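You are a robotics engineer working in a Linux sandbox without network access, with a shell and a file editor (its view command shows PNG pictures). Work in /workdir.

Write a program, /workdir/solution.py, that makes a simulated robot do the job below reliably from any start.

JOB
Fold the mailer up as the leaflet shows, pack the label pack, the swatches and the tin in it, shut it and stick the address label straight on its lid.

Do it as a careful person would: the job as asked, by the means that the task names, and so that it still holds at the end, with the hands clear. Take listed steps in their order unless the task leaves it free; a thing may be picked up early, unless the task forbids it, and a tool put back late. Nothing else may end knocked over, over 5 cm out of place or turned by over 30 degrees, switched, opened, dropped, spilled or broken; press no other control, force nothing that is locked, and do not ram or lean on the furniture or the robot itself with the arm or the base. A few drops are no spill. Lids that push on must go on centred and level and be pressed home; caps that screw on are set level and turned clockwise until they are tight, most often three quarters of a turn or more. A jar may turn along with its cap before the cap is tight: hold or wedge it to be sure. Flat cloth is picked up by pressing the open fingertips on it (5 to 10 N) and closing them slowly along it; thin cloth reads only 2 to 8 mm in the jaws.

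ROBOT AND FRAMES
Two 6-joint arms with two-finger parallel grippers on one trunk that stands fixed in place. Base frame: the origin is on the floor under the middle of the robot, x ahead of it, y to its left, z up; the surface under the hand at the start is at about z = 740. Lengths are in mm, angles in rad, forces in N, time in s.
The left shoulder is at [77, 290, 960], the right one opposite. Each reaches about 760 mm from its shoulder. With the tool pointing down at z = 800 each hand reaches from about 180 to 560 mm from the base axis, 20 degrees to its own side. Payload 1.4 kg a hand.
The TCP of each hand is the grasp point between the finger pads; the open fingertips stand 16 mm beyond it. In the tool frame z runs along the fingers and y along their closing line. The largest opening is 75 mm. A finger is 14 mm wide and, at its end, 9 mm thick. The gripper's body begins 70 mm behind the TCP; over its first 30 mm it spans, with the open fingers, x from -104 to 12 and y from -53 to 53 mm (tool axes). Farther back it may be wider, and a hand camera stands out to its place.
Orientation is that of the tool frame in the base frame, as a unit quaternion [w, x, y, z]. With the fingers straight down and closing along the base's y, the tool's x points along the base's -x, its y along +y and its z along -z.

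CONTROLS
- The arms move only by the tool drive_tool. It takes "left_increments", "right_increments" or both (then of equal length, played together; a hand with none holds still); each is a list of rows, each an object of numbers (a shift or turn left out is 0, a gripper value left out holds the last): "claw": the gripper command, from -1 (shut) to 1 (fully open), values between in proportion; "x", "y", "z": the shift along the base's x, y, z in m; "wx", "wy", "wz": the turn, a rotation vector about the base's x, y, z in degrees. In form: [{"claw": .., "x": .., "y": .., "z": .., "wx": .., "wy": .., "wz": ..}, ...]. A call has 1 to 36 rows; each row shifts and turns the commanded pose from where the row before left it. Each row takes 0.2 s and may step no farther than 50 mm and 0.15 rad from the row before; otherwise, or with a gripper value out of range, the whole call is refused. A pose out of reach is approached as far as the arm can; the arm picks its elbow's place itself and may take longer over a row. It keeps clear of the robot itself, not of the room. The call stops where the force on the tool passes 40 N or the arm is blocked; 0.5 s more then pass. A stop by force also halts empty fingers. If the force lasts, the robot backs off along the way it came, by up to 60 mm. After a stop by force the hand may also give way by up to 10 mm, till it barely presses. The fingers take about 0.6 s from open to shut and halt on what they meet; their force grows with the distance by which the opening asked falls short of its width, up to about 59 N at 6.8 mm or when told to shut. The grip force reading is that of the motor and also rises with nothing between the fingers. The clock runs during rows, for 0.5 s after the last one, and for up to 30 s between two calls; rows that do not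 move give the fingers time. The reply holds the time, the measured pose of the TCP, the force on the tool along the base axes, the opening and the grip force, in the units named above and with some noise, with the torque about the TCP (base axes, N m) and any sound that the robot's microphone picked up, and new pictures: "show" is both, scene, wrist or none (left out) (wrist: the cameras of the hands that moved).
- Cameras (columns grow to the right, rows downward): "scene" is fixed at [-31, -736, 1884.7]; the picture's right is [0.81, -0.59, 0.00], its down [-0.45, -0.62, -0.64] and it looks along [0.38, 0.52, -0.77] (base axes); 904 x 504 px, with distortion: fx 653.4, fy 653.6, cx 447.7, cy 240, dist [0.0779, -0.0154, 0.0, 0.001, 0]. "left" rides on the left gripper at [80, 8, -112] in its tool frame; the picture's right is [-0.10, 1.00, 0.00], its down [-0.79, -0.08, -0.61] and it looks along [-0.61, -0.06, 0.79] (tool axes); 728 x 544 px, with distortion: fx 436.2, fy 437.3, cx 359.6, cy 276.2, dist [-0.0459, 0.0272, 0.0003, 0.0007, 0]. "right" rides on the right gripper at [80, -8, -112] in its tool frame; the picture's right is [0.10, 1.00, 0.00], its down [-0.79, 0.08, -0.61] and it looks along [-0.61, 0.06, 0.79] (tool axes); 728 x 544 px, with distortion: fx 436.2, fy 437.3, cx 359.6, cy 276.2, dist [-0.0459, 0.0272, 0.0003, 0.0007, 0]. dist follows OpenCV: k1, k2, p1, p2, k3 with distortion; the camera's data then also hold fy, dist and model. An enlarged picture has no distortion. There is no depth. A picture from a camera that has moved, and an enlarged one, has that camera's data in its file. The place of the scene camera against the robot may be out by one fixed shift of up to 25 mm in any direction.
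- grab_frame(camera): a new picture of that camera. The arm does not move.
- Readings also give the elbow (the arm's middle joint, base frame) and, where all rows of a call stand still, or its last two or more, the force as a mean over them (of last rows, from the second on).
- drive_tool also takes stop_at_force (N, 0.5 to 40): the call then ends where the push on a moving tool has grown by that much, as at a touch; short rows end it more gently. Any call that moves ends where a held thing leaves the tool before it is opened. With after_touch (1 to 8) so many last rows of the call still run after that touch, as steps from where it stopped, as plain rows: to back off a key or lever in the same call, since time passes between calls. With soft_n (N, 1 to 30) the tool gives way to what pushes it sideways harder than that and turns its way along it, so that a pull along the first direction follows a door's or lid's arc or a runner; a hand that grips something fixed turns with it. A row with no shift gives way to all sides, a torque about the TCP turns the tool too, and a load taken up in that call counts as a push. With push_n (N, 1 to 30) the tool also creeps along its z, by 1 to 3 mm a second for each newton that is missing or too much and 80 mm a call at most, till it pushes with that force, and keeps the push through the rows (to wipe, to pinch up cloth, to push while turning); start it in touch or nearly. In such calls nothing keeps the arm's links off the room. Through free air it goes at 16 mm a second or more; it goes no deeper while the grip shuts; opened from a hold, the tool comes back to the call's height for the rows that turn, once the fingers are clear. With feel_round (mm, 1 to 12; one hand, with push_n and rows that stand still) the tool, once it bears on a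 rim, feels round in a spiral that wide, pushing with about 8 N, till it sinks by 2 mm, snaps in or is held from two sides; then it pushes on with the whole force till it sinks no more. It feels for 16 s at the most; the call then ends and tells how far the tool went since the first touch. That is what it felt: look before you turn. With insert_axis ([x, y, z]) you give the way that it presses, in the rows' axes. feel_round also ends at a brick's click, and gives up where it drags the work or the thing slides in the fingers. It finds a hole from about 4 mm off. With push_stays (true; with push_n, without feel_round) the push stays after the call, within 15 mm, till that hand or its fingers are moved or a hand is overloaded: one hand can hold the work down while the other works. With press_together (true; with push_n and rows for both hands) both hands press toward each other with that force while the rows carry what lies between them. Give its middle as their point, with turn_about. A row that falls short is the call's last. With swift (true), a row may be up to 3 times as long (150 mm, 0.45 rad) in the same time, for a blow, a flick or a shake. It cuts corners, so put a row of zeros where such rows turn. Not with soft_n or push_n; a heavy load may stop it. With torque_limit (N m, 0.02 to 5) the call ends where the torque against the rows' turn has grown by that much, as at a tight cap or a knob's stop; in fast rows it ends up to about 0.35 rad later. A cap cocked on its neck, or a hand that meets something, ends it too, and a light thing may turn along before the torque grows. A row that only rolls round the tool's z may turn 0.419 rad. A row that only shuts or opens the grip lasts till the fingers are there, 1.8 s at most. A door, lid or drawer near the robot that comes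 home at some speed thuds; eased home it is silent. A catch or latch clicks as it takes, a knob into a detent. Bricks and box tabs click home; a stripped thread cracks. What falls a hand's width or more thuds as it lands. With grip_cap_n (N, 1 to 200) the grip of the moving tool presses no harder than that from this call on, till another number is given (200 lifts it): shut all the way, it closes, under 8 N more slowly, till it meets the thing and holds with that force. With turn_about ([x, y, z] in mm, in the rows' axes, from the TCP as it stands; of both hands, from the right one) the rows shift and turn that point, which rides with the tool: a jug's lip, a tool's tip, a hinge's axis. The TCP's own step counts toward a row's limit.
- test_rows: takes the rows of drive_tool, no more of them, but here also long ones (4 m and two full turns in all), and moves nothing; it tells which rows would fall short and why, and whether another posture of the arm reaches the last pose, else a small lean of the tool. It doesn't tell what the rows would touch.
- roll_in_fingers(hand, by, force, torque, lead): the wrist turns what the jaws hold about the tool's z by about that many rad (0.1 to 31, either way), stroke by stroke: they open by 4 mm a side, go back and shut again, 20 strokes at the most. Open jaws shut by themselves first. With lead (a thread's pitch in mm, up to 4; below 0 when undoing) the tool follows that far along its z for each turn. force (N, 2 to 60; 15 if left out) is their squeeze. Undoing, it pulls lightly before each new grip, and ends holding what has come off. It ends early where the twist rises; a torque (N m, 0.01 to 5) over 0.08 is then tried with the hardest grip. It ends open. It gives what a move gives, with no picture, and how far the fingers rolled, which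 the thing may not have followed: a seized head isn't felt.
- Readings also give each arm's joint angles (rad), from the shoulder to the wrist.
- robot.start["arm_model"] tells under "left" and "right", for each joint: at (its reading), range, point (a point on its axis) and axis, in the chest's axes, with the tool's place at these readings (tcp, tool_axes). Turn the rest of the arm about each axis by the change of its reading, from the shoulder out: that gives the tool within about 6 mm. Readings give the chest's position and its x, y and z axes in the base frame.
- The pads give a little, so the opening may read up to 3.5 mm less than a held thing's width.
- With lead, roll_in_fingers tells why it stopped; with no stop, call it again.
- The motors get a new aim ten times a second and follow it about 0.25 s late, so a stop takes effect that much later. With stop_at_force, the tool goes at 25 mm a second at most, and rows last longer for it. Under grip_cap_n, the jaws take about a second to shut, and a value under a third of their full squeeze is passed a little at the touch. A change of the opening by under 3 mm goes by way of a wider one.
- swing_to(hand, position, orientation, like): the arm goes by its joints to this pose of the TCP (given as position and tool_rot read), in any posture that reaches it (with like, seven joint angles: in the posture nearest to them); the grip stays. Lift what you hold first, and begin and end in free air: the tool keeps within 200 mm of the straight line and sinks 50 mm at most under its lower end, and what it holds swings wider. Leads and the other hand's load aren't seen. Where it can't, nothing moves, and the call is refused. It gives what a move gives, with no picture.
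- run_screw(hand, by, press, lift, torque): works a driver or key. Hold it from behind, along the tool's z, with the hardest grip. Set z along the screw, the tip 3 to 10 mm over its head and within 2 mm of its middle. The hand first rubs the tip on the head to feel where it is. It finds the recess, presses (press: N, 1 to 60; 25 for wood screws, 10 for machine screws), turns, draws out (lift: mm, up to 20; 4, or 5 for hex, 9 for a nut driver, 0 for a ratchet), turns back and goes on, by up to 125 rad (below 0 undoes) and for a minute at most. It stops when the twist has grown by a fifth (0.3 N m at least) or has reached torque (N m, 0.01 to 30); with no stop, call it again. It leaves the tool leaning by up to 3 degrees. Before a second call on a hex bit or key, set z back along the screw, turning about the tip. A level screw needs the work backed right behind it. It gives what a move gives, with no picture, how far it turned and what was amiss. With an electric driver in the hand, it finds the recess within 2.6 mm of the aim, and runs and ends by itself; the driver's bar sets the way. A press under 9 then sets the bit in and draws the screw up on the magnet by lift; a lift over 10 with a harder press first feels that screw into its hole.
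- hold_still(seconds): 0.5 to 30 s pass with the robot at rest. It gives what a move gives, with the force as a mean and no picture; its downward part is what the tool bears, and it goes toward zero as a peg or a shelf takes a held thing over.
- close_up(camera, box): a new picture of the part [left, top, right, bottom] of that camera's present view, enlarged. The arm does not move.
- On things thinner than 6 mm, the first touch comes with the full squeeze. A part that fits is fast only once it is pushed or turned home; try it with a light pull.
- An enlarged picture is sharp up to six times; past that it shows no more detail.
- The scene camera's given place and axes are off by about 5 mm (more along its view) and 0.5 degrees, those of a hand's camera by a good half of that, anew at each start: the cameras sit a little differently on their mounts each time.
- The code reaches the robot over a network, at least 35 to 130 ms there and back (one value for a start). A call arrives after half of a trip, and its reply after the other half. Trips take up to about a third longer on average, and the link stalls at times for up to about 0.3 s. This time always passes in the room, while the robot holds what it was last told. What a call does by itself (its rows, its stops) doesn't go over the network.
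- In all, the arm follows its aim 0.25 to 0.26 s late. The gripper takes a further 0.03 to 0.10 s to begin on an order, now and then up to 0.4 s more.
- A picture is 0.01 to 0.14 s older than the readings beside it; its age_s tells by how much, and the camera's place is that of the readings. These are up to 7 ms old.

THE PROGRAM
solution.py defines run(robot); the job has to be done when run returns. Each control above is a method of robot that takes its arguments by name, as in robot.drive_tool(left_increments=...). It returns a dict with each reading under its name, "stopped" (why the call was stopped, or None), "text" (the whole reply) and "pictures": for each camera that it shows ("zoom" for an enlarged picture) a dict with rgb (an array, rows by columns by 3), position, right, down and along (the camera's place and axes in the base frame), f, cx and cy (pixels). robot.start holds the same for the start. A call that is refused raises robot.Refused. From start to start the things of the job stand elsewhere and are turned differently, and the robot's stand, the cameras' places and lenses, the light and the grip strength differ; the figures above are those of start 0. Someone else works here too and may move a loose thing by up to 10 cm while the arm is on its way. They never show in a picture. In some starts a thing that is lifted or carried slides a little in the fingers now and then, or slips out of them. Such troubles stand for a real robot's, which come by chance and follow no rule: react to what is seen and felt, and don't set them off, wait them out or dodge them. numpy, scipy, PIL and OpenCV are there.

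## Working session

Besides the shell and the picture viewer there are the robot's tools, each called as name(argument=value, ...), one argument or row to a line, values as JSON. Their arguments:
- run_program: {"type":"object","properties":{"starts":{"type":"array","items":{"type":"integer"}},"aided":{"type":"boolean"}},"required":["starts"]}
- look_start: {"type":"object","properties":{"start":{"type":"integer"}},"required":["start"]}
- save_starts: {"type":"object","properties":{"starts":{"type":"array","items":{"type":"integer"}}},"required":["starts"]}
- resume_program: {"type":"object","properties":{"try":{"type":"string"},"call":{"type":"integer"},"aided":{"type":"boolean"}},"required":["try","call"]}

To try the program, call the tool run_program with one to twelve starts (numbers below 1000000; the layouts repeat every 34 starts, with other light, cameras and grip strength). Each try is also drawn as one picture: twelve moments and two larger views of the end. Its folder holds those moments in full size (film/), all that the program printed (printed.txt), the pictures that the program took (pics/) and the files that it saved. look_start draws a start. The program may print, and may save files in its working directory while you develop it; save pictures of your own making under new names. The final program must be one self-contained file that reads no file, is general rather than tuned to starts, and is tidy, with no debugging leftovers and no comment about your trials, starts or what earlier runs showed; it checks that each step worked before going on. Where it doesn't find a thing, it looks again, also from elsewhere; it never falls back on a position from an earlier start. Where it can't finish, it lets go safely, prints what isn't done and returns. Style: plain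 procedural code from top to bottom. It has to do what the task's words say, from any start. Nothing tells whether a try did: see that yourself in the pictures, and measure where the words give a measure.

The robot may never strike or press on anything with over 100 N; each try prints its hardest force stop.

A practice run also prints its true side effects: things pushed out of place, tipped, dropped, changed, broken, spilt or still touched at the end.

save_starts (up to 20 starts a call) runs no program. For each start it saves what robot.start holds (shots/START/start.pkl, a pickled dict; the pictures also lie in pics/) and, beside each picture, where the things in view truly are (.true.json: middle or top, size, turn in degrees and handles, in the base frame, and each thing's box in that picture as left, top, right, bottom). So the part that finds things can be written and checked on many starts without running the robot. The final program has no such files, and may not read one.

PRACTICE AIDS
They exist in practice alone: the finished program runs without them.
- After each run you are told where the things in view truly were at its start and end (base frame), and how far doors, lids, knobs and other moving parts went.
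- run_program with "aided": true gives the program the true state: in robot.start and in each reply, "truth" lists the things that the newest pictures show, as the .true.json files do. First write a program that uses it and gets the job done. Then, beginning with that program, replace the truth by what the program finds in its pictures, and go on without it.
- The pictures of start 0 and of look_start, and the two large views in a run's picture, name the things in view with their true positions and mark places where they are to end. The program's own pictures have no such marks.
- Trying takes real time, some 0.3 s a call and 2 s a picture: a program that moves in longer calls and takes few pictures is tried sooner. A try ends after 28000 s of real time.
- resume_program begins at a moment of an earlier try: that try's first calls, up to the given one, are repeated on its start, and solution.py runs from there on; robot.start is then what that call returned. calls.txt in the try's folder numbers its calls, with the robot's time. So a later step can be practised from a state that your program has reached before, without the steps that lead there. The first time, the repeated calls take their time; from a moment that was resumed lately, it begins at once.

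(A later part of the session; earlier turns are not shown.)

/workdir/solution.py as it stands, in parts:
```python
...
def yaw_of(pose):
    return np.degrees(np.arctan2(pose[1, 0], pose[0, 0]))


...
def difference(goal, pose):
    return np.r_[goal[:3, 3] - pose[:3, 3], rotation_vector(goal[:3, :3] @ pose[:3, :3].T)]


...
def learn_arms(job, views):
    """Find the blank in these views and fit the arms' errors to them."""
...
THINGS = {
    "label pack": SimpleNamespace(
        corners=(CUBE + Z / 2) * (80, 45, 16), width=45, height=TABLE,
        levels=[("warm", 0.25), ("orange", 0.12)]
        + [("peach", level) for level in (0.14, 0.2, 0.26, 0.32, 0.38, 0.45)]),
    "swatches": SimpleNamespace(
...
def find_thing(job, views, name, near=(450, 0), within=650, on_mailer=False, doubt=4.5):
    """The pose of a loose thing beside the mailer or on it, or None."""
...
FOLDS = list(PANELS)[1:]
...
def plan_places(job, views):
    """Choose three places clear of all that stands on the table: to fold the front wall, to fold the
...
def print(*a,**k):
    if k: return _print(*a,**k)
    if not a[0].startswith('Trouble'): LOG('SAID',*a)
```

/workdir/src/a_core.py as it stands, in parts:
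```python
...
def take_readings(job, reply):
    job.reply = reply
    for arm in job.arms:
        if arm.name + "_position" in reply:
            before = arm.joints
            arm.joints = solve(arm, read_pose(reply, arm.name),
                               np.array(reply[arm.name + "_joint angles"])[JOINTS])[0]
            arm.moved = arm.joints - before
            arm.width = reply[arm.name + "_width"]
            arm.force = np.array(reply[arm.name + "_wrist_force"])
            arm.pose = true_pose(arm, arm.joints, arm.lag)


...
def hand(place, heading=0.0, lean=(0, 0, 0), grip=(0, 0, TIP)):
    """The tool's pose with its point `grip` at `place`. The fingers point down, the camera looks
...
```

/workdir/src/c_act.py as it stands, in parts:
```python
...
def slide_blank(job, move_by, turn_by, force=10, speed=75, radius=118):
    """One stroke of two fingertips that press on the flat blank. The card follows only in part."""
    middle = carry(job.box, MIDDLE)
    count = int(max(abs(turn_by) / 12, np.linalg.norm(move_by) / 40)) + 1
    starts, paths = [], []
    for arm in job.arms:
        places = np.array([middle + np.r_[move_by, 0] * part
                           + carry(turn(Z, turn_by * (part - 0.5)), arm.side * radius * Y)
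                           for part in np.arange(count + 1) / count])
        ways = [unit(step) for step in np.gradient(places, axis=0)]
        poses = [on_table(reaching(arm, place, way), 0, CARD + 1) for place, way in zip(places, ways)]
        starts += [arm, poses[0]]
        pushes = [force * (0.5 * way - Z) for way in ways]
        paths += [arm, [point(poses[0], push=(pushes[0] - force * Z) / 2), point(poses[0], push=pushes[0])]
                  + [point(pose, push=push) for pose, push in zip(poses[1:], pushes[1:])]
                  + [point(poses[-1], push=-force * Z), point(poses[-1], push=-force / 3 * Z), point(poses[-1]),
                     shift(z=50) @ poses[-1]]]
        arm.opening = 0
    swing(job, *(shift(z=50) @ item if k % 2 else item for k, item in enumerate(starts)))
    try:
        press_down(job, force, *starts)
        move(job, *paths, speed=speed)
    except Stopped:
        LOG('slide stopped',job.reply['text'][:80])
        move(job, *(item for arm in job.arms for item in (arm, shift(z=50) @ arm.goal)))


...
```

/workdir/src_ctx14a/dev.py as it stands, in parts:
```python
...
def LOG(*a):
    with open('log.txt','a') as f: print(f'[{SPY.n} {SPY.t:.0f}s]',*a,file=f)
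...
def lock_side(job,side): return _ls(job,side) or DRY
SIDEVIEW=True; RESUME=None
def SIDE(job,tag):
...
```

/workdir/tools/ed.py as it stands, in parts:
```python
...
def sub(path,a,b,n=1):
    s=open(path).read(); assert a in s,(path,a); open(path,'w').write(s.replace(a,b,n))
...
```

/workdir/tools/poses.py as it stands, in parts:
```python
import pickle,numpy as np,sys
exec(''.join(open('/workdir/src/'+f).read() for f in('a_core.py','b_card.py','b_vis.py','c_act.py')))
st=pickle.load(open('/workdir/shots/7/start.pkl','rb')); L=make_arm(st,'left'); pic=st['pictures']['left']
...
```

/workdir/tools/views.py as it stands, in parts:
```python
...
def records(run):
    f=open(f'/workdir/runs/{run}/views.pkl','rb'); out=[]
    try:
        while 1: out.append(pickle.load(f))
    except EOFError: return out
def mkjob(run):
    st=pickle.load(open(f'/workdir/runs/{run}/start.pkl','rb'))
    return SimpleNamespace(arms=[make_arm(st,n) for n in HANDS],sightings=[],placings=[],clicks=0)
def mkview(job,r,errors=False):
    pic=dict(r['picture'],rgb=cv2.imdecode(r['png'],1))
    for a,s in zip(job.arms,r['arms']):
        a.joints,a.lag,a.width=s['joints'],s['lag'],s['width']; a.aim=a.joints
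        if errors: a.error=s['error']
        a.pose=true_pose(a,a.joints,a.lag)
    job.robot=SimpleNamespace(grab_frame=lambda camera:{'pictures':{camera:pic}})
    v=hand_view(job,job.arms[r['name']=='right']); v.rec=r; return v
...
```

```bash
cd /workdir; cat > tools/unused.py <<'E'
import ast,re,sys,builtins
s=open('/workdir/solution.py').read(); t=ast.parse(s)
loads=[n.id for n in ast.walk(t) if isinstance(n,ast.Name) and isinstance(n.ctx,ast.Load)]
top=set()
for n in t.body:
    names=[n.name] if isinstance(n,(ast.FunctionDef,ast.ClassDef)) else [m.id for m in ast.walk(n) if isinstance(m,ast.Name) and isinstance(m.ctx,ast.Store)] if isinstance(n,(ast.Assign,ast.For)) else [(a.asname or a.name) for a in n.names] if isinstance(n,(ast.Import,ast.ImportFrom)) else []
    top|=set(names)
    for x in names:
        if x not in loads and x!='run': print('unused global',x)
for f in t.body:
    if isinstance(f,ast.FunctionDef):
        st={n.id for n in ast.walk(f) if isinstance(n,ast.Name) and isinstance(n.ctx,ast.Store)}|{a.arg for a in ast.walk(f) if isinstance(a,ast.arg)}|{n.name for n in ast.walk(f) if isinstance(n,(ast.FunctionDef,ast.ExceptHandler)) and n is not f and n.name}
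        ld={n.id for n in ast.walk(f) if isinstance(n,ast.Name) and isinstance(n.ctx,ast.Load)}
        for x in st-ld-{'_'}: print('unused local',f.name,x)
        for x in ld-st-top-set(dir(builtins)): print('UNDEFINED',f.name,x)
w={n.attr for n in ast.walk(t) if isinstance(n,ast.Attribute) and isinstance(n.ctx,ast.Store)}
r={n.attr for n in ast.walk(t) if isinstance(n,ast.Attribute) and isinstance(n.ctx,ast.Load)}
print('attrs never read',w-r)
E
./mk final; python3 tools/unused.py; ./mk; cat > /tmp/t4.py <<'E'
exec(open('/workdir/tools/views.py').read())
for run in sys.argv[1:]:
    job=mkjob(run); job.angles=dict.fromkeys(FOLDS,0.0); job.things={}
    R=[r for r in records(run) if r['n']<=46]
    views=[mkview(job,r) for r in R]
    for a in job.arms: a.aim=a.joints
    t=time.time(); ok=learn_arms(job,views)
    old=pickle.load(open(f'/workdir/runs/{run}/job.pkl','rb'))
    job.things={n:find_thing(job,views,n) for n in THINGS}; job.things['address label']=old['things']['address label']
    plan_places(job,views)
    print(run,ok,len(job.sightings),'box diff',difference(job.box,old['box'])*[1,1,1,57,57,57],'first',job.first[:2,3],round(yaw_of(job.first)),'second',job.second[:2,3],round(yaw_of(job.second)),'was',old['first'][:2,3],old['second'][:2,3],round(yaw_of(old['second'])),round(time.time()-t),flush=True)
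E
export OMP_NUM_THREADS=1; (python3 -W ignore /tmp/t4.py 095_start75 095_start71 095_start68 > /tmp/o1.txt 2>&1 &) ; python3 -W ignore /tmp/t4.py 095_start76 095_start81 095_start82; sleep 5; cat /tmp/o1.txt; ./dr 7 8
```

```text
unused local rows_for own
attrs never read {'reply', 'moved'}
095_start76 True 19 box diff [ 0. -0.  0.  0.  0.  0.] first [385.  25.] 180 second [385. -70.] -100 was [385.  25.] [365. -70.] -100 28
095_start81 True 22 box diff [0. 0. 0. 0. 0. 0.] first [385.  45.] 180 second [375.  70.] -94 was [385.  45.] [365.  50.] -94 28
095_start82 True 20 box diff [-0.  0.  0.  0.  0. -0.] first [400.  25.] 180 second [385. -20.] -94 was [400.  25.] [385. -20.] -94 29
095_start75 True 19 box diff [ 0. -0.  0.  0.  0. -0.] first [370. -55.] 180 second [365. -70.] -88 was [370. -55.] [365. -70.] -88 28
095_start71 True 21 box diff [ 0. -0.  0.  0.  0. -0.] first [370. -85.] 0 second [375. -30.] -94 was [370. -85.] [365. -30.] -88 27
095_start68 True 22 box diff [0. 0. 0. 0. 0. 0.] first [400.  25.] 180 second [385.   0.] -94 was [400.  25.] [385.   0.] -94 28
# 7
[246 376s] !! fold_mailer/fold_side/roll_side/approach_edge hands 261  table 61 FEEDER right 11
[247 377s] !! fold_mailer/fold_side/roll_side/approach_edge hands 269  table 49 FEEDER right 3
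# 8
[171 258s] !! fold_mailer/fold_front_ear/go_above hands 100  table 98 TRUNK right 7
[172 260s] !! fold_mailer/fold_front_ear hands 77  table 45 TRUNK right -1
```

```bash
cd /workdir; cat > /tmp/e4.py <<'E'
exec(open('/workdir/tools/ed.py').read())
sub('a_core.py','''    job.reply = reply
''','')
sub('a_core.py','''            before = arm.joints
''','')
sub('a_core.py','''            arm.moved = arm.joints - before
''','')
sub('c_act.py',"LOG('slide stopped',job.reply['text'][:80])","LOG('slide stopped')")
E
cd src; python3 /tmp/e4.py; grep -n "job.reply\|\.moved" *.py | cut -c1-150; cd ..; ./mk; cat tools/plan.py | cut -c1-200; python3 -W ignore tools/plan.py 095_start75
```

```text
dev.py:43:def take_readings(job,reply):
dev.py:44:    _tr(job,reply)
exec(open('/workdir/tools/views.py').read())
ims=[]
for run in sys.argv[1:]:
    job=mkjob(run); job.angles={}; job.things={}; V=[mkview(job,r) for r in records(run)[:22]]
    ck=f'/workdir/v/cal_{run}.pkl'
    if os.path.exists(ck):
        job.box,E,job.things=pickle.load(open(ck,'rb'))
        for a,e in zip(job.arms,E): a.error=e
        for v in V: v.camera=camera_of(v)
    else:
        learn_arms(job,V); job.things={n:find_thing(job,V,n) for n in THINGS}; pickle.dump((job.box,[a.error for a in job.arms],job.things),open(ck,'wb'))
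    L=job.things['address label']
    if L[:2,1]@(L[:2,3]-job.arms[1].points[0][:2])<0: job.things['address label']=L@turn(Z,180)
    t=time.time(); plan_places(job,V); t=time.time()-t
    pickle.dump({k:v for k,v in job.__dict__.items() if k not in('robot','arms','sightings')},open(f'/workdir/v/job{run.split("start")[1]}.pkl','wb'))
    im=np.full((*job.swept.shape,3),200,np.uint8); im[job.swept<0]=(240,220,150); im[job.clearance<0]=(90,90,90); im[(job.swept<0)&(job.clearance<0)]=(255,0,0); im[job.edge//STEP]=(0,0,255)
    for P,c in((job.box,(0,0,0)),(job.first,(0,150,0)),(job.second,(200,0,200))): cv2.polylines(im,[plan_cell(carry(P,np.c_[OUTLINE,OUTLINE[:,0]*0]),STEP)],True,c,1)
    o=''
    for n,w in PACKED.items():
        a=job.arms[w.hand]; p=job.things[n][:3,3]; sp=parking_spot(job,a,n); cv2.circle(im,tuple(map(int,plan_cell(p,STEP))),8,(0,0,0),1)
        ok=value_at(job.swept,p)>min(62,value_at(job.swept,sp)-12) and grasp_for(job,a,n,[w.lean])[0] is not None
        if not ok: o+=f' {n[0]}:{value_at(job.swept,p):.0f}->{value_at(job.swept,sp):.0f} lean {grasp_for(job,a,n,(0,15,28,38,45))[1]}'; job.things[n]=flat(*sp[:2],0); cv2.circle(im,tuple(map(int,plan
    print(run,f'{t:.1f}s edge',job.edge,'first',job.first[:2,3],round(yaw_of(job.first)),job.bulge,'second',job.second[:2,3],round(yaw_of(job.second)),o)
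    im=im[::-1,::-1].copy(); cv2.putText(im,run[9:],(3,15),0,.5,(255,255,255),2); ims.append(im)
sheet(ims,min(len(ims),3),(450,289))
095_start75 2.9s edge 196 first [370. -55.] 180 0 second [365. -70.] -88  l:36->88 lean 0 t:39->80 lean 0
```

View /workdir/v/a.png

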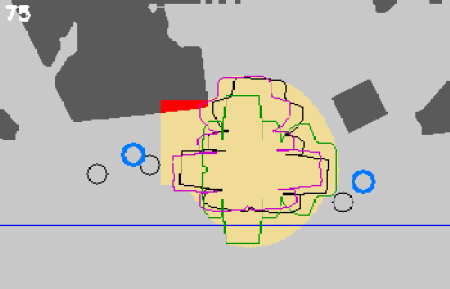

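```bash
cd /workdir; sed -i 's/^SIDEVIEW=True/SIDEVIEW=False/' src/dev.py; ./mk
./dr 30 22
```

```text
# 30
[193 295s] !! fold_mailer/fold_front_ear/go_above hands 101  table 96 TRUNK right 14
[194 298s] !! fold_mailer/fold_front_ear hands 77  table 46 TRUNK right 11
[249 386s] !! fold_mailer/fold_side/roll_side/approach_edge hands 267  table 48 FEEDER right 11
[250 388s] !! fold_mailer/fold_side/roll_side hands 84  table 49 FEEDER right 9
# 22
```

run_program(
  starts=[41,52,53,55,57,58,61,62,63,65,66,67],
  aided=true,
)

```text
start 41: the program ran to its end; ended at 1356 s after 796 calls; force stops 2, the hardest at 40 N; side effects: none; picture: runs/096_start41/film.png
truly, at the start (base frame, mm): mailer middle [362.0, -96.0, 741.0], turned -94.0 degrees; label pack middle [389.0, 231.0, 748.0], turned -74.0 degrees; mailer inside top [366.0, -96.0, 743.0], turned -94.0 degrees; swatches middle [363.0, 394.0, 748.0], turned -22.0 degrees; tin middle [265.0, -374.0, 748.0], turned 79.0 degrees; address label middle [540.0, -438.0, 815.0], turned -63.0 degrees; mailer left front ear middle [282.0, 31.0, 741.0], turned to -0.0 degrees (shut 90.0, open 0.0); mailer left wall top middle [374.0, 69.0, 741.0], turned to 0.0 degrees (shut 90.0, open 0.0); mailer left inner wall middle [377.0, 103.0, 741.0], turned to 0.0 degrees (shut 90.0, open 0.0); mailer left outer wall middle [372.0, 34.0, 741.0], turned to -0.0 degrees (shut 90.0, open 0.0); mailer right front ear middle [265.0, -210.0, 741.0], turned to -0.0 degrees (shut 90.0, open 0.0); mailer front wall middle [272.0, -89.0, 741.0], turned to 0.0 degrees (shut 90.0, open 0.0); mailer right outer wall middle [353.0, -225.0, 741.0], turned to -0.0 degrees (shut 90.0, open 0.0); mailer right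 wall top middle [351.0, -260.0, 741.0], turned to 0.0 degrees (shut 90.0, open 0.0); mailer right inner wall middle [348.0, -294.0, 741.0], turned to 0.0 degrees (shut 90.0, open 0.0); mailer right back ear middle [443.0, -223.0, 741.0], turned to 0.0 degrees (shut 90.0, open 0.0)
truly, at the end (base frame, mm): mailer middle [433.0, -15.0, 741.0], turned -77.0 degrees; address label middle [438.0, -34.0, 804.0], turned -77.0 degrees; mailer right wall top middle [455.0, -108.0, 805.0], turned to 77.1 degrees (shut 90.0, open 0.0); mailer left wall top middle [411.0, 77.0, 805.0], turned to 79.8 degrees (shut 90.0, open 0.0); mailer right front ear middle [423.0, -115.0, 772.0], turned to 89.5 degrees (shut 90.0, open 0.0); mailer right outer wall middle [456.0, -111.0, 773.0], turned to 89.8 degrees (shut 90.0, open 0.0); mailer left outer wall middle [410.0, 81.0, 773.0], turned to 89.6 degrees (shut 90.0, open 0.0); mailer right inner wall middle [454.0, -105.0, 775.0], turned to 103.1 degrees (shut 90.0, open 0.0); mailer right lid wing middle [456.0, -100.0, 779.0], turned to 88.0 degrees (shut 90.0, open 0.0); mailer left inner wall middle [412.0, 74.0, 775.0], turned to 99.5 degrees (shut 90.0, open 0.0); mailer left lid wing middle [416.0, 71.0, 779.0], turned to 89.0 degrees (shut 90.0, open 0.0); mailer right back ear middle [487.0, -100.0, 772.0], turned to 89.5 degrees (shut 90.0, open 0.0); leaflet middle [618.0, 335.0, 873.0], turned -94.0 degrees; mailer front wall middle [375.0, -29.0, 773.0], turned to 89.9 degrees (shut 90.0, open 0.0); mailer tuck flap middle [379.0, -28.0, 772.0], turned to 85.6 degrees (shut 90.0, open 0.0); label feeder middle [567.0, -424.0, 777.0], turned -63.0 degrees
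truly, parts that move: mailer left front ear turns from 90 (shut) to 0 (open) degrees: -0 at the start, -56.5 to 172 on the way, 89.5 at the end; mailer left wall top turns from 90 (shut) to 0 (open) degrees: 0 at the start, -0.4 to 82.7 on the way, 79.8 at the end; mailer left inner wall turns from 90 (shut) to 0 (open) degrees: 0 at the start, 0 to 127.5 on the way, 99.5 at the end; mailer left outer wall turns from 90 (shut) to 0 (open) degrees: -0 at the start, -0.2 to 90.5 on the way, 89.6 at the end; mailer right front ear turns from 90 (shut) to 0 (open) degrees: -0 at the start, -59.9 to 171.9 on the way, 89.5 at the end; mailer front wall turns from 90 (shut) to 0 (open) degrees: 0 at the start, 0 to 155.9 on the way, 89.9 at the end; mailer right outer wall turns from 90 (shut) to 0 (open) degrees: -0 at the start, -0.2 to 90.5 on the way, 89.8 at the end; mailer right wall top turns from 90 (shut) to 0 (open) degrees: 0 at the start, -1.1 to 82.9 on the way, 77.1 at the end

start 52: the program ran to its end; ended at 1234 s after 711 calls; force stops 0; side effects: none; picture: runs/096_start52/film.png
truly, at the start (base frame, mm): mailer middle [423.0, -50.0, 741.0], turned -121.0 degrees; label pack middle [478.0, 413.0, 748.0], turned 45.0 degrees; mailer inside top [426.0, -52.0, 743.0], turned -121.0 degrees; swatches middle [375.0, 251.0, 748.0], turned 80.0 degrees; tin middle [310.0, -325.0, 748.0], turned -10.0 degrees; address label middle [478.0, -396.0, 815.0], turned -112.0 degrees; mailer right front ear middle [284.0, -108.0, 741.0], turned to -0.0 degrees (shut 90.0, open 0.0); mailer right outer wall middle [356.0, -161.0, 741.0], turned to -0.0 degrees (shut 90.0, open 0.0); mailer right wall top middle [338.0, -191.0, 741.0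], turned to 0.0 degrees (shut 90.0, open 0.0); mailer left front ear middle [408.0, 100.0, 741.0], turned to -0.0 degrees (shut 90.0, open 0.0); mailer right inner wall middle [320.0, -221.0, 741.0], turned to 0.0 degrees (shut 90.0, open 0.0); mailer front wall middle [345.0, -3.0, 741.0], turned to 0.0 degrees (shut 90.0, open 0.0); mailer right back ear middle [437.0, -199.0, 741.0], turned to 0.0 degrees (shut 90.0, open 0.0); mailer left outer wall middle [489.0, 62.0, 741.0], turned to -0.0 degrees (shut 90.0, open 0.0); mailer left wall top middle [507.0, 92.0, 741.0], turned to 0.0 degrees (shut 90.0, open 0.0); mailer back wall middle [500.0, -96.0, 741.0], turned to -0.0 degrees (shut 90.0, open 0.0)
truly, at the end (base frame, mm): mailer middle [439.0, -17.0, 741.0], turned -76.0 degrees; address label middle [444.0, -40.0, 804.0], turned -77.0 degrees; mailer right wall top middle [462.0, -109.0, 805.0], turned to 77.2 degrees (shut 90.0, open 0.0); mailer right front ear middle [430.0, -117.0, 772.0], turned to 89.5 degrees (shut 90.0, open 0.0); label feeder middle [506.0, -408.0, 777.0], turned -112.0 degrees; mailer left wall top middle [417.0, 76.0, 805.0], turned to 76.0 degrees (shut 90.0, open 0.0); mailer right outer wall middle [463.0, -112.0, 773.0], turned to 89.8 degrees (shut 90.0, open 0.0); mailer right inner wall middle [461.0, -106.0, 775.0], turned to 103.1 degrees (shut 90.0, open 0.0); mailer right lid wing middle [463.0, -102.0, 779.0], turned to 87.9 degrees (shut 90.0, open 0.0); mailer left outer wall middle [416.0, 79.0, 773.0], turned to 89.7 degrees (shut 90.0, open 0.0); mailer left inner wall middle [418.0, 72.0, 775.0], turned to 103.5 degrees (shut 90.0, open 0.0); mailer right back ear middle [494.0, -101.0, 772.0], turned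 to 89.5 degrees (shut 90.0, open 0.0); mailer front wall middle [382.0, -31.0, 773.0], turned to 89.3 degrees (shut 90.0, open 0.0); mailer tuck flap middle [389.0, -29.0, 772.0], turned to 94.0 degrees (shut 90.0, open 0.0); mailer lid middle [442.0, -16.0, 802.0], turned to 92.9 degrees (shut 90.0, open 0.0); mailer back wall middle [497.0, -3.0, 773.0], turned to 89.5 degrees (shut 90.0, open 0.0)
truly, parts that move: mailer right front ear turns from 90 (shut) to 0 (open) degrees: -0 at the start, -63.2 to 171.2 on the way, 89.5 at the end; mailer right outer wall turns from 90 (shut) to 0 (open) degrees: -0 at the start, -0.2 to 90.5 on the way, 89.8 at the end; mailer right wall top turns from 90 (shut) to 0 (open) degrees: 0 at the start, -0.7 to 83.8 on the way, 77.2 at the end; mailer left front ear turns from 90 (shut) to 0 (open) degrees: -0 at the start, -60.4 to 169.9 on the way, 89.5 at the end; mailer right inner wall turns from 90 (shut) to 0 (open) degrees: 0 at the start, 0 to 130.5 on the way, 103.1 at the end; mailer front wall turns from 90 (shut) to 0 (open) degrees: 0 at the start, 0 to 157.1 on the way, 89.3 at the end; mailer right back ear turns from 90 (shut) to 0 (open) degrees: 0 at the start, 0 to 171.4 on the way, 89.5 at the end; mailer left outer wall turns from 90 (shut) to 0 (open) degrees: -0 at the start, -0.1 to 90.5 on the way, 89.7 at the end

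start 53: the program ran to its end; ended at 1023 s after 581 calls; force stops 1, the hardest at 40 N; side effects: none; picture: runs/096_start53/film.png
truly, at the start (base frame, mm): mailer middle [430.0, -187.0, 741.0], turned 26.0 degrees; label pack middle [551.0, 298.0, 748.0], turned -89.0 degrees; mailer inside top [429.0, -184.0, 743.0], turned 26.0 degrees; swatches middle [470.0, 269.0, 748.0], turned 90.0 degrees; tin middle [305.0, -352.0, 748.0], turned 34.0 degrees; address label middle [403.0, -494.0, 815.0], turned -119.0 degrees; mailer left outer wall middle [313.0, -244.0, 741.0], turned to -0.0 degrees (shut 90.0, open 0.0); mailer left wall top middle [282.0, -259.0, 741.0], turned to -0.0 degrees (shut 90.0, open 0.0); mailer left inner wall middle [251.0, -274.0, 741.0], turned to -0.0 degrees (shut 90.0, open 0.0); mailer left back ear middle [282.0, -160.0, 741.0], turned to 0.0 degrees (shut 90.0, open 0.0); mailer left front ear middle [360.0, -320.0, 741.0], turned to -0.0 degrees (shut 90.0, open 0.0); mailer back wall middle [391.0, -106.0, 741.0], turned to -0.0 degrees (shut 90.0, open 0.0); mailer front wall middle [470.0, -269.0, 741.0], turned to 0.0 degrees (shut 90.0, open 0.0); mailer left lid wing middle [253.0, -73.0, 741.0], turned to 0.0 degrees (shut 90.0, open 0.0); mailer lid middle [352.0, -26.0, 741.0], turned to -0.0 degrees (shut 90.0, open 0.0); mailer right outer wall middle [547.0, -131.0, 741.0], turned to -0.0 degrees (shut 90.0, open 0.0)
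truly, at the end (base frame, mm): mailer middle [385.0, 5.0, 741.0], turned -92.0 degrees; label pack middle [378.0, 45.0, 751.0], turned -1.0 degrees; mailer inside top [389.0, 4.0, 743.0], turned -92.0 degrees; swatches middle [446.0, 337.0, 748.0], turned 4.0 degrees; tin middle [510.0, -353.0, 748.0], turned 53.0 degrees; address label middle [403.0, -494.0, 815.0], turned -119.0 degrees; mailer right lid wing middle [455.0, -108.0, 862.0], turned to -1.3 degrees (shut 90.0, open 0.0); mailer left lid wing middle [461.0, 113.0, 862.0], turned to -1.2 degrees (shut 90.0, open 0.0); mailer left wall top middle [388.0, 100.0, 805.0], turned to 79.9 degrees (shut 90.0, open 0.0); mailer right wall top middle [382.0, -91.0, 805.0], turned to 82.3 degrees (shut 90.0, open 0.0); mailer left outer wall middle [388.0, 103.0, 773.0], turned to 89.6 degrees (shut 90.0, open 0.0); mailer right outer wall middle [382.0, -94.0, 773.0], turned to 89.6 degrees (shut 90.0, open 0.0); mailer left inner wall middle [387.0, 96.0, 775.0], turned to 99.3 degrees (shut 90.0, open 0.0); mailer right inner wall middle [382.0, -87.0, 774.0], turned to 97.0 degrees (shut 90.0, open 0.0); mailer left back ear middle [424.0, 99.0, 774.0], turned to 89.5 degrees (shut 90.0, open 0.0); mailer right back ear middle [418.0, -92.0, 774.0], turned to 89.6 degrees (shut 90.0, open 0.0)
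truly, parts that move: mailer left outer wall turns from 90 (shut) to 0 (open) degrees: -0 at the start, -0.2 to 90.5 on the way, 89.6 at the end; mailer left wall top turns from 90 (shut) to 0 (open) degrees: -0 at the start, -0.1 to 80.1 on the way, 79.9 at the end; mailer left inner wall turns from 90 (shut) to 0 (open) degrees: -0 at the start, -0.3 to 129.3 on the way, 99.3 at the end; mailer left back ear turns from 90 (shut) to 0 (open) degrees: 0 at the start, 0 to 172 on the way, 89.5 at the end; mailer left front ear turns from 90 (shut) to 0 (open) degrees: -0 at the start, -62.8 to 172 on the way, 89.5 at the end; mailer back wall turns from 90 (shut) to 0 (open) degrees: -0 at the start, -0.1 to 92.3 on the way, 83.7 at the end; mailer front wall turns from 90 (shut) to 0 (open) degrees: 0 at the start, 0 to 156.4 on the way, 90.1 at the end; mailer left lid wing turns from 90 (shut) to 0 (open) degrees: 0 at the start, -4 to 0.8 on the way, -1.2 at the end

start 55: the program ran to its end; ended at 1261 s after 719 calls; force stops 0; side effects: none; picture: runs/096_start55/film.png
truly, at the start (base frame, mm): mailer middle [453.0, -36.0, 741.0], turned -27.0 degrees; label pack middle [420.0, 344.0, 748.0], turned -108.0 degrees; mailer inside top [455.0, -33.0, 743.0], turned -27.0 degrees; swatches middle [306.0, 323.0, 748.0], turned 169.0 degrees; tin middle [442.0, -384.0, 748.0], turned 9.0 degrees; address label middle [616.0, -412.0, 815.0], turned -58.0 degrees; mailer left front ear middle [305.0, -61.0, 741.0], turned to -0.0 degrees (shut 90.0, open 0.0); mailer front wall middle [412.0, -117.0, 741.0], turned to 0.0 degrees (shut 90.0, open 0.0); mailer left inner wall middle [276.0, 54.0, 741.0], turned to 0.0 degrees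 (shut 90.0, open 0.0); mailer left outer wall middle [337.0, 23.0, 741.0], turned to -0.0 degrees (shut 90.0, open 0.0); mailer left wall top middle [306.0, 38.0, 741.0], turned to -0.0 degrees (shut 90.0, open 0.0); mailer left back ear middle [386.0, 98.0, 741.0], turned to 0.0 degrees (shut 90.0, open 0.0); mailer right front ear middle [521.0, -171.0, 741.0], turned to -0.0 degrees (shut 90.0, open 0.0); mailer left lid wing middle [437.0, 174.0, 741.0], turned to 0.0 degrees (shut 90.0, open 0.0); mailer back wall middle [494.0, 45.0, 741.0], turned to -0.0 degrees (shut 90.0, open 0.0); mailer right outer wall middle [569.0, -95.0, 741.0], turned to -0.0 degrees (shut 90.0, open 0.0)
truly, at the end (base frame, mm): mailer middle [388.0, -15.0, 741.0], turned -74.0 degrees; mailer inside top [392.0, -14.0, 743.0], turned -74.0 degrees; swatches middle [382.0, -20.0, 751.0], turned -167.0 degrees; address label middle [400.0, -33.0, 823.0], turned -75.0 degrees; mailer right wall top middle [413.0, -107.0, 805.0], turned to 79.8 degrees (shut 90.0, open 0.0); mailer right lid wing middle [410.0, -99.0, 799.0], turned to 88.6 degrees (shut 90.0, open 0.0); mailer left wall top middle [362.0, 77.0, 805.0], turned to 79.2 degrees (shut 90.0, open 0.0); mailer right outer wall middle [414.0, -110.0, 773.0], turned to 89.6 degrees (shut 90.0, open 0.0); mailer right inner wall middle [412.0, -103.0, 775.0], turned to 99.4 degrees (shut 90.0, open 0.0); mailer left lid wing middle [363.0, 69.0, 799.0], turned to 88.6 degrees (shut 90.0, open 0.0); mailer left outer wall middle [361.0, 80.0, 773.0], turned to 89.6 degrees (shut 90.0, open 0.0); mailer left inner wall middle [363.0, 73.0, 775.0], turned to 100.1 degrees (shut 90.0, open 0.0); mailer right back ear middle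 [446.0, -97.0, 773.0], turned to 89.5 degrees (shut 90.0, open 0.0); mailer tuck flap middle [337.0, -29.0, 811.0], turned to 98.2 degrees (shut 90.0, open 0.0); mailer lid middle [394.0, -13.0, 822.0], turned to 75.1 degrees (shut 90.0, open 0.0); mailer front wall middle [330.0, -31.0, 773.0], turned to 88.9 degrees (shut 90.0, open 0.0)
truly, parts that move: mailer left front ear turns from 90 (shut) to 0 (open) degrees: -0 at the start, -62 to 170.2 on the way, 89.5 at the end; mailer front wall turns from 90 (shut) to 0 (open) degrees: 0 at the start, 0 to 156.1 on the way, 88.9 at the end; mailer left inner wall turns from 90 (shut) to 0 (open) degrees: 0 at the start, -0.2 to 136.8 on the way, 100.1 at the end; mailer left outer wall turns from 90 (shut) to 0 (open) degrees: -0 at the start, -0.2 to 90.5 on the way, 89.6 at the end; mailer left wall top turns from 90 (shut) to 0 (open) degrees: -0 at the start, -0 to 82.3 on the way, 79.2 at the end; mailer left back ear turns from 90 (shut) to 0 (open) degrees: 0 at the start, 0 to 172 on the way, 89.5 at the end; mailer right front ear turns from 90 (shut) to 0 (open) degrees: -0 at the start, -55.3 to 169.9 on the way, 89.5 at the end; mailer left lid wing turns from 90 (shut) to 0 (open) degrees: 0 at the start, -3.3 to 88.9 on the way, 88.6 at the end

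start 57: the program ran to its end; ended at 1205 s after 702 calls; force stops 0; side effects: none; picture: runs/096_start57/film.png
truly, at the start (base frame, mm): mailer middle [379.0, -79.0, 741.0], turned -129.0 degrees; label pack middle [464.0, 377.0, 748.0], turned -35.0 degrees; mailer inside top [382.0, -82.0, 743.0], turned -129.0 degrees; swatches middle [354.0, 178.0, 748.0], turned 138.0 degrees; tin middle [413.0, -434.0, 748.0], turned 171.0 degrees; address label middle [596.0, -376.0, 815.0], turned -54.0 degrees; mailer front wall middle [309.0, -22.0, 741.0], turned to 0.0 degrees (shut 90.0, open 0.0); mailer left front ear middle [387.0, 71.0, 741.0], turned to -0.0 degrees (shut 90.0, open 0.0); mailer right wall top middle [274.0, -207.0, 741.0], turned to -0.0 degrees (shut 90.0, open 0.0); mailer right inner wall middle [253.0, -233.0, 741.0], turned to 0.0 degrees (shut 90.0, open 0.0); mailer right back ear middle [371.0, -230.0, 741.0], turned to 0.0 degrees (shut 90.0, open 0.0); mailer right outer wall middle [296.0, -180.0, 741.0], turned to -0.0 degrees (shut 90.0, open 0.0); mailer right front ear middle [233.0, -116.0, 741.0], turned to -0.0 degrees (shut 90.0, open 0.0); mailer left outer wall middle [461.0, 21.0, 741.0], turned to -0.0 degrees (shut 90.0, open 0.0); mailer right lid wing middle [448.0, -279.0, 741.0], turned to 0.0 degrees (shut 90.0, open 0.0); mailer left wall top middle [483.0, 48.0, 741.0], turned to 0.0 degrees (shut 90.0, open 0.0)
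truly, at the end (base frame, mm): mailer middle [443.0, -6.0, 741.0], turned -76.0 degrees; address label middle [446.0, -26.0, 804.0], turned -76.0 degrees; mailer right wall top middle [466.0, -98.0, 805.0], turned to 78.5 degrees (shut 90.0, open 0.0); mailer left wall top middle [419.0, 87.0, 805.0], turned to 77.0 degrees (shut 90.0, open 0.0); mailer right front ear middle [434.0, -106.0, 772.0], turned to 89.5 degrees (shut 90.0, open 0.0); mailer right outer wall middle [467.0, -101.0, 773.0], turned to 89.7 degrees (shut 90.0, open 0.0); mailer right inner wall middle [465.0, -94.0, 775.0], turned to 100.7 degrees (shut 90.0, open 0.0); mailer left outer wall middle [418.0, 90.0, 773.0], turned to 89.7 degrees (shut 90.0, open 0.0); mailer right lid wing middle [466.0, -90.0, 779.0], turned to 89.0 degrees (shut 90.0, open 0.0); mailer left inner wall middle [420.0, 83.0, 775.0], turned to 102.9 degrees (shut 90.0, open 0.0); mailer right back ear middle [498.0, -90.0, 772.0], turned to 89.5 degrees (shut 90.0, open 0.0); mailer front wall middle [385.0, -20.0, 773.0], turned to 89.3 degrees (shut 90.0, open 0.0); mailer tuck flap middle [393.0, -18.0, 772.0], turned to 95.1 degrees (shut 90.0, open 0.0); mailer lid middle [444.0, -5.0, 802.0], turned to 92.5 degrees (shut 90.0, open 0.0); label feeder middle [621.0, -358.0, 777.0], turned -54.0 degrees; mailer back wall middle [500.0, 9.0, 773.0], turned to 89.9 degrees (shut 90.0, open 0.0)
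truly, parts that move: mailer front wall turns from 90 (shut) to 0 (open) degrees: 0 at the start, 0 to 157.2 on the way, 89.3 at the end; mailer left front ear turns from 90 (shut) to 0 (open) degrees: -0 at the start, -58.9 to 169.8 on the way, 89.5 at the end; mailer right wall top turns from 90 (shut) to 0 (open) degrees: -0 at the start, -0.5 to 82.3 on the way, 78.5 at the end; mailer right inner wall turns from 90 (shut) to 0 (open) degrees: 0 at the start, -0.1 to 134.8 on the way, 100.7 at the end; mailer right back ear turns from 90 (shut) to 0 (open) degrees: 0 at the start, 0 to 172 on the way, 89.5 at the end; mailer right outer wall turns from 90 (shut) to 0 (open) degrees: -0 at the start, -0.2 to 90.5 on the way, 89.7 at the end; mailer right front ear turns from 90 (shut) to 0 (open) degrees: -0 at the start, -65 to 172 on the way, 89.5 at the end; mailer left outer wall turns from 90 (shut) to 0 (open) degrees: -0 at the start, -0.2 to 90.5 on the way, 89.7 at the end

start 58: the program ran to its end; ended at 1238 s after 704 calls; force stops 0; side effects: none; picture: runs/096_start58/film.png
truly, at the start (base frame, mm): mailer middle [404.0, -56.0, 741.0], turned -75.0 degrees; label pack middle [346.0, 363.0, 748.0], turned -174.0 degrees; mailer inside top [408.0, -55.0, 743.0], turned -75.0 degrees; swatches middle [390.0, 259.0, 748.0], turned -158.0 degrees; tin middle [315.0, -488.0, 748.0], turned -48.0 degrees; address label middle [619.0, -315.0, 815.0], turned -96.0 degrees; mailer left wall top middle [360.0, 103.0, 741.0], turned to 0.0 degrees (shut 90.0, open 0.0); mailer left outer wall middle [369.0, 70.0, 741.0], turned to -0.0 degrees (shut 90.0, open 0.0); mailer left front ear middle [286.0, 37.0, 741.0], turned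 to -0.0 degrees (shut 90.0, open 0.0); mailer left inner wall middle [351.0, 136.0, 741.0], turned to 0.0 degrees (shut 90.0, open 0.0); mailer left back ear middle [458.0, 85.0, 741.0], turned to 0.0 degrees (shut 90.0, open 0.0); mailer front wall middle [317.0, -80.0, 741.0], turned to 0.0 degrees (shut 90.0, open 0.0); mailer back wall middle [491.0, -32.0, 741.0], turned to -0.0 degrees (shut 90.0, open 0.0); mailer left lid wing middle [548.0, 99.0, 741.0], turned to 0.0 degrees (shut 90.0, open 0.0); mailer lid middle [577.0, -8.0, 741.0], turned to -0.0 degrees (shut 90.0, open 0.0); mailer right front ear middle [350.0, -196.0, 741.0], turned to -0.0 degrees (shut 90.0, open 0.0)
truly, at the end (base frame, mm): mailer middle [431.0, -8.0, 741.0], turned -75.0 degrees; address label middle [443.0, -34.0, 804.0], turned -75.0 degrees; mailer right wall top middle [456.0, -100.0, 805.0], turned to 80.4 degrees (shut 90.0, open 0.0); mailer right front ear middle [424.0, -109.0, 772.0], turned to 89.5 degrees (shut 90.0, open 0.0); mailer left wall top middle [405.0, 84.0, 805.0], turned to 76.2 degrees (shut 90.0, open 0.0); mailer right outer wall middle [457.0, -103.0, 773.0], turned to 89.6 degrees (shut 90.0, open 0.0); mailer right inner wall middle [455.0, -96.0, 775.0], turned to 98.8 degrees (shut 90.0, open 0.0); mailer right lid wing middle [461.0, -90.0, 779.0], turned to 89.0 degrees (shut 90.0, open 0.0); mailer left outer wall middle [404.0, 87.0, 773.0], turned to 89.7 degrees (shut 90.0, open 0.0); mailer left inner wall middle [406.0, 80.0, 775.0], turned to 103.6 degrees (shut 90.0, open 0.0); mailer left back ear middle [439.0, 93.0, 774.0], turned to 89.5 degrees (shut 90.0, open 0.0); mailer right back ear middle [490.0, -90.0, 774.0], turned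 to 89.5 degrees (shut 90.0, open 0.0); mailer front wall middle [373.0, -24.0, 773.0], turned to 89.2 degrees (shut 90.0, open 0.0); mailer tuck flap middle [380.0, -22.0, 772.0], turned to 83.0 degrees (shut 90.0, open 0.0); mailer lid middle [437.0, -6.0, 802.0], turned to 97.2 degrees (shut 90.0, open 0.0); label feeder middle [650.0, -318.0, 777.0], turned -96.0 degrees
truly, parts that move: mailer left wall top turns from 90 (shut) to 0 (open) degrees: 0 at the start, 0 to 82.3 on the way, 76.2 at the end; mailer left outer wall turns from 90 (shut) to 0 (open) degrees: -0 at the start, -0.2 to 90.5 on the way, 89.7 at the end; mailer left front ear turns from 90 (shut) to 0 (open) degrees: -0 at the start, -57.9 to 171.1 on the way, 89.5 at the end; mailer left inner wall turns from 90 (shut) to 0 (open) degrees: 0 at the start, -0.1 to 129.8 on the way, 103.6 at the end; mailer left back ear turns from 90 (shut) to 0 (open) degrees: 0 at the start, 0 to 172 on the way, 89.5 at the end; mailer front wall turns from 90 (shut) to 0 (open) degrees: 0 at the start, 0 to 156.9 on the way, 89.2 at the end; mailer back wall turns from 90 (shut) to 0 (open) degrees: -0 at the start, -0.1 to 92.3 on the way, 85 at the end; mailer left lid wing turns from 90 (shut) to 0 (open) degrees: 0 at the start, -3.1 to 89.6 on the way, 88.4 at the end

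start 61: the program ran to its end; ended at 1278 s after 718 calls; force stops 0; side effects: none; picture: runs/096_start61/film.png
truly, at the start (base frame, mm): mailer middle [467.0, -5.0, 741.0], turned -88.0 degrees; label pack middle [401.0, 305.0, 748.0], turned 94.0 degrees; mailer inside top [471.0, -5.0, 743.0], turned -88.0 degrees; swatches middle [504.0, 362.0, 748.0], turned 69.0 degrees; tin middle [632.0, -188.0, 748.0], turned 120.0 degrees; address label middle [564.0, -365.0, 815.0], turned -116.0 degrees; mailer left front ear middle [372.0, 112.0, 741.0], turned to -0.0 degrees (shut 90.0, open 0.0); mailer left inner wall middle [458.0, 194.0, 741.0], turned to 0.0 degrees (shut 90.0, open 0.0); mailer left wall top middle [460.0, 160.0, 741.0], turned to 0.0 degrees (shut 90.0, open 0.0); mailer left outer wall middle [461.0, 125.0, 741.0], turned to -0.0 degrees (shut 90.0, open 0.0); mailer right front ear middle [383.0, -130.0, 741.0], turned to -0.0 degrees (shut 90.0, open 0.0); mailer front wall middle [376.0, -9.0, 741.0], turned to 0.0 degrees (shut 90.0, open 0.0); mailer left back ear middle [551.0, 120.0, 741.0], turned to 0.0 degrees (shut 90.0, open 0.0); mailer right outer wall middle [472.0, -135.0, 741.0], turned to -0.0 degrees (shut 90.0, open 0.0); mailer right wall top middle [473.0, -170.0, 741.0], turned to 0.0 degrees (shut 90.0, open 0.0); mailer right inner wall middle [475.0, -204.0, 741.0], turned to 0.0 degrees (shut 90.0, open 0.0)
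truly, at the end (base frame, mm): mailer middle [410.0, -19.0, 741.0], turned -75.0 degrees; address label middle [423.0, -42.0, 804.0], turned -76.0 degrees; mailer right wall top middle [435.0, -111.0, 805.0], turned to 80.0 degrees (shut 90.0, open 0.0); mailer right front ear middle [400.0, -121.0, 774.0], turned to 89.5 degrees (shut 90.0, open 0.0); mailer right outer wall middle [436.0, -115.0, 773.0], turned to 89.6 degrees (shut 90.0, open 0.0); mailer right inner wall middle [434.0, -108.0, 775.0], turned to 99.2 degrees (shut 90.0, open 0.0); mailer right lid wing middle [438.0, -102.0, 779.0], turned to 89.0 degrees (shut 90.0, open 0.0); mailer left wall top middle [386.0, 72.0, 806.0], turned to 73.8 degrees (shut 90.0, open 0.0); mailer right back ear middle [468.0, -102.0, 773.0], turned to 89.5 degrees (shut 90.0, open 0.0); mailer left outer wall middle [385.0, 76.0, 773.0], turned to 89.7 degrees (shut 90.0, open 0.0); mailer left inner wall middle [387.0, 69.0, 775.0], turned to 105.3 degrees (shut 90.0, open 0.0); mailer left front ear middle [351.0, 63.0, 774.0], turned to 89.5 degrees (shut 90.0, open 0.0); mailer front wall middle [350.0, -36.0, 773.0], turned to 83.7 degrees (shut 90.0, open 0.0); mailer tuck flap middle [360.0, -33.0, 772.0], turned to 87.7 degrees (shut 90.0, open 0.0); mailer lid middle [416.0, -18.0, 802.0], turned to 95.7 degrees (shut 90.0, open 0.0); label feeder middle [592.0, -378.0, 777.0], turned -116.0 degrees
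truly, parts that move: mailer left front ear turns from 90 (shut) to 0 (open) degrees: -0 at the start, -62.7 to 172 on the way, 89.5 at the end; mailer left inner wall turns from 90 (shut) to 0 (open) degrees: 0 at the start, -0.3 to 129.5 on the way, 105.3 at the end; mailer left wall top turns from 90 (shut) to 0 (open) degrees: 0 at the start, -0.1 to 81 on the way, 73.8 at the end; mailer left outer wall turns from 90 (shut) to 0 (open) degrees: -0 at the start, -0.7 to 90.5 on the way, 89.7 at the end; mailer right front ear turns from 90 (shut) to 0 (open) degrees: -0 at the start, -60.5 to 172 on the way, 89.5 at the end; mailer front wall turns from 90 (shut) to 0 (open) degrees: 0 at the start, 0 to 157.1 on the way, 83.7 at the end; mailer left back ear turns from 90 (shut) to 0 (open) degrees: 0 at the start, 0 to 172 on the way, 89.5 at the end; mailer right outer wall turns from 90 (shut) to 0 (open) degrees: -0 at the start, -0.2 to 90.7 on the way, 89.6 at the end

start 62: the program ran to its end; ended at 1231 s after 730 calls; force stops 0; side effects: none; picture: runs/096_start62/film.png
truly, at the start (base frame, mm): mailer middle [401.0, -89.0, 741.0], turned 121.0 degrees; label pack middle [575.0, 260.0, 748.0], turned -134.0 degrees; mailer inside top [398.0, -91.0, 743.0], turned 121.0 degrees; swatches middle [338.0, 278.0, 748.0], turned -13.0 degrees; tin middle [315.0, -385.0, 748.0], turned -139.0 degrees; address label middle [605.0, -352.0, 815.0], turned -97.0 degrees; mailer right inner wall middle [299.0, 82.0, 741.0], turned to 0.0 degrees (shut 90.0, open 0.0); mailer right wall top middle [316.0, 53.0, 741.0], turned to 0.0 degrees (shut 90.0, open 0.0); mailer left back ear middle [387.0, -239.0, 741.0], turned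 to 0.0 degrees (shut 90.0, open 0.0); mailer back wall middle [323.0, -135.0, 741.0], turned to -0.0 degrees (shut 90.0, open 0.0); mailer right outer wall middle [334.0, 23.0, 741.0], turned to -0.0 degrees (shut 90.0, open 0.0); mailer left lid wing middle [303.0, -276.0, 741.0], turned to 0.0 degrees (shut 90.0, open 0.0); mailer lid middle [247.0, -181.0, 741.0], turned to -0.0 degrees (shut 90.0, open 0.0); mailer right front ear middle [415.0, 61.0, 741.0], turned to -0.0 degrees (shut 90.0, open 0.0); mailer left outer wall middle [468.0, -200.0, 741.0], turned to -0.0 degrees (shut 90.0, open 0.0); mailer left wall top middle [486.0, -230.0, 741.0], turned to 0.0 degrees (shut 90.0, open 0.0)
truly, at the end (base frame, mm): mailer middle [449.0, -9.0, 741.0], turned -77.0 degrees; address label middle [463.0, -28.0, 804.0], turned -77.0 degrees; mailer left wall top middle [427.0, 84.0, 805.0], turned to 81.6 degrees (shut 90.0, open 0.0); mailer right wall top middle [471.0, -101.0, 805.0], turned to 78.2 degrees (shut 90.0, open 0.0); mailer right front ear middle [439.0, -109.0, 772.0], turned to 89.5 degrees (shut 90.0, open 0.0); mailer left outer wall middle [427.0, 87.0, 773.0], turned to 89.6 degrees (shut 90.0, open 0.0); mailer right outer wall middle [471.0, -104.0, 773.0], turned to 89.7 degrees (shut 90.0, open 0.0); mailer right inner wall middle [470.0, -98.0, 775.0], turned to 102.1 degrees (shut 90.0, open 0.0); mailer left inner wall middle [428.0, 80.0, 774.0], turned to 97.7 degrees (shut 90.0, open 0.0); mailer left back ear middle [463.0, 92.0, 775.0], turned to 89.9 degrees (shut 90.0, open 0.0); mailer right lid wing middle [478.0, -92.0, 778.0], turned to 87.9 degrees (shut 90.0, open 0.0); mailer right back ear middle [506.0, -93.0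, 775.0], turned to 89.6 degrees (shut 90.0, open 0.0); mailer front wall middle [392.0, -22.0, 773.0], turned to 90.0 degrees (shut 90.0, open 0.0); mailer tuck flap middle [398.0, -20.0, 772.0], turned to 79.9 degrees (shut 90.0, open 0.0); mailer lid middle [458.0, -7.0, 802.0], turned to 98.9 degrees (shut 90.0, open 0.0); label feeder middle [635.0, -356.0, 777.0], turned -97.0 degrees
truly, parts that move: mailer right inner wall turns from 90 (shut) to 0 (open) degrees: 0 at the start, -0.3 to 134.2 on the way, 102.1 at the end; mailer right wall top turns from 90 (shut) to 0 (open) degrees: 0 at the start, -0.1 to 82.9 on the way, 78.2 at the end; mailer left back ear turns from 90 (shut) to 0 (open) degrees: 0 at the start, 0 to 172 on the way, 89.9 at the end; mailer back wall turns from 90 (shut) to 0 (open) degrees: -0 at the start, -0.1 to 92.3 on the way, 83.4 at the end; mailer right outer wall turns from 90 (shut) to 0 (open) degrees: -0 at the start, -0.2 to 90.5 on the way, 89.7 at the end; mailer left lid wing turns from 90 (shut) to 0 (open) degrees: 0 at the start, -2.8 to 97 on the way, 89.1 at the end; mailer lid turns from 90 (shut) to 0 (open) degrees: -0 at the start, -8.7 to 98.9 on the way, 98.9 at the end; mailer right front ear turns from 90 (shut) to 0 (open) degrees: -0 at the start, -60.9 to 172 on the way, 89.5 at the end

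start 63: the program ran to its end; ended at 1166 s after 634 calls; force stops 2, the hardest at 40 N; side effects: none; picture: runs/096_start63/film.png
truly, at the start (base frame, mm): mailer middle [390.0, 92.0, 741.0], turned -132.0 degrees; label pack middle [446.0, 369.0, 748.0], turned -32.0 degrees; mailer inside top [393.0, 89.0, 743.0], turned -132.0 degrees; swatches middle [339.0, 490.0, 748.0], turned -89.0 degrees; tin middle [339.0, -369.0, 748.0], turned 153.0 degrees; address label middle [494.0, -331.0, 815.0], turned -83.0 degrees; mailer right inner wall middle [256.0, -55.0, 741.0], turned to 0.0 degrees (shut 90.0, open 0.0); mailer right wall top middle [279.0, -30.0, 741.0], turned to -0.0 degrees (shut 90.0, open 0.0); mailer right outer wall middle [303.0, -4.0, 741.0], turned to -0.0 degrees (shut 90.0, open 0.0); mailer right back ear middle [374.0, -58.0, 741.0], turned to 0.0 degrees (shut 90.0, open 0.0); mailer right front ear middle [243.0, 62.0, 741.0], turned to -0.0 degrees (shut 90.0, open 0.0); mailer right lid wing middle [449.0, -111.0, 741.0], turned to 0.0 degrees (shut 90.0, open 0.0); mailer back wall middle [457.0, 31.0, 741.0], turned to -0.0 degrees (shut 90.0, open 0.0); mailer front wall middle [324.0, 153.0, 741.0], turned to 0.0 degrees (shut 90.0, open 0.0); mailer lid middle [523.0, -29.0, 741.0], turned to -0.0 degrees (shut 90.0, open 0.0); mailer left front ear middle [406.0, 241.0, 741.0], turned to -0.0 degrees (shut 90.0, open 0.0)
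truly, at the end (base frame, mm): mailer middle [552.0, -26.0, 741.0], turned -88.0 degrees; label pack middle [547.0, 18.0, 751.0], turned -4.0 degrees; mailer inside top [556.0, -26.0, 743.0], turned -88.0 degrees; tin middle [339.0, -369.0, 748.0], turned 153.0 degrees; address label middle [494.0, -331.0, 815.0], turned -83.0 degrees; label feeder middle [524.0, -327.0, 777.0], turned -83.0 degrees; mailer left lid wing middle [573.0, 84.0, 847.0], turned to -18.5 degrees (shut 90.0, open 0.0); mailer right lid wing middle [580.0, -134.0, 846.0], turned to -14.8 degrees (shut 90.0, open 0.0); mailer right wall top middle [556.0, -121.0, 804.0], turned to 91.1 degrees (shut 90.0, open 0.0); mailer left wall top middle [548.0, 69.0, 805.0], turned to 83.8 degrees (shut 90.0, open 0.0); mailer tuck flap middle [518.0, -27.0, 903.0], turned to -28.9 degrees (shut 90.0, open 0.0); mailer right outer wall middle [556.0, -124.0, 773.0], turned to 89.5 degrees (shut 90.0, open 0.0); mailer left outer wall middle [548.0, 73.0, 773.0], turned to 89.6 degrees (shut 90.0, open 0.0); mailer right inner wall middle [556.0, -117.0, 773.0], turned to 88.3 degrees (shut 90.0, open 0.0); mailer left inner wall middle [549.0, 66.0, 774.0], turned to 95.5 degrees (shut 90.0, open 0.0); mailer front wall middle [493.0, -28.0, 773.0], turned to 89.0 degrees (shut 90.0, open 0.0)
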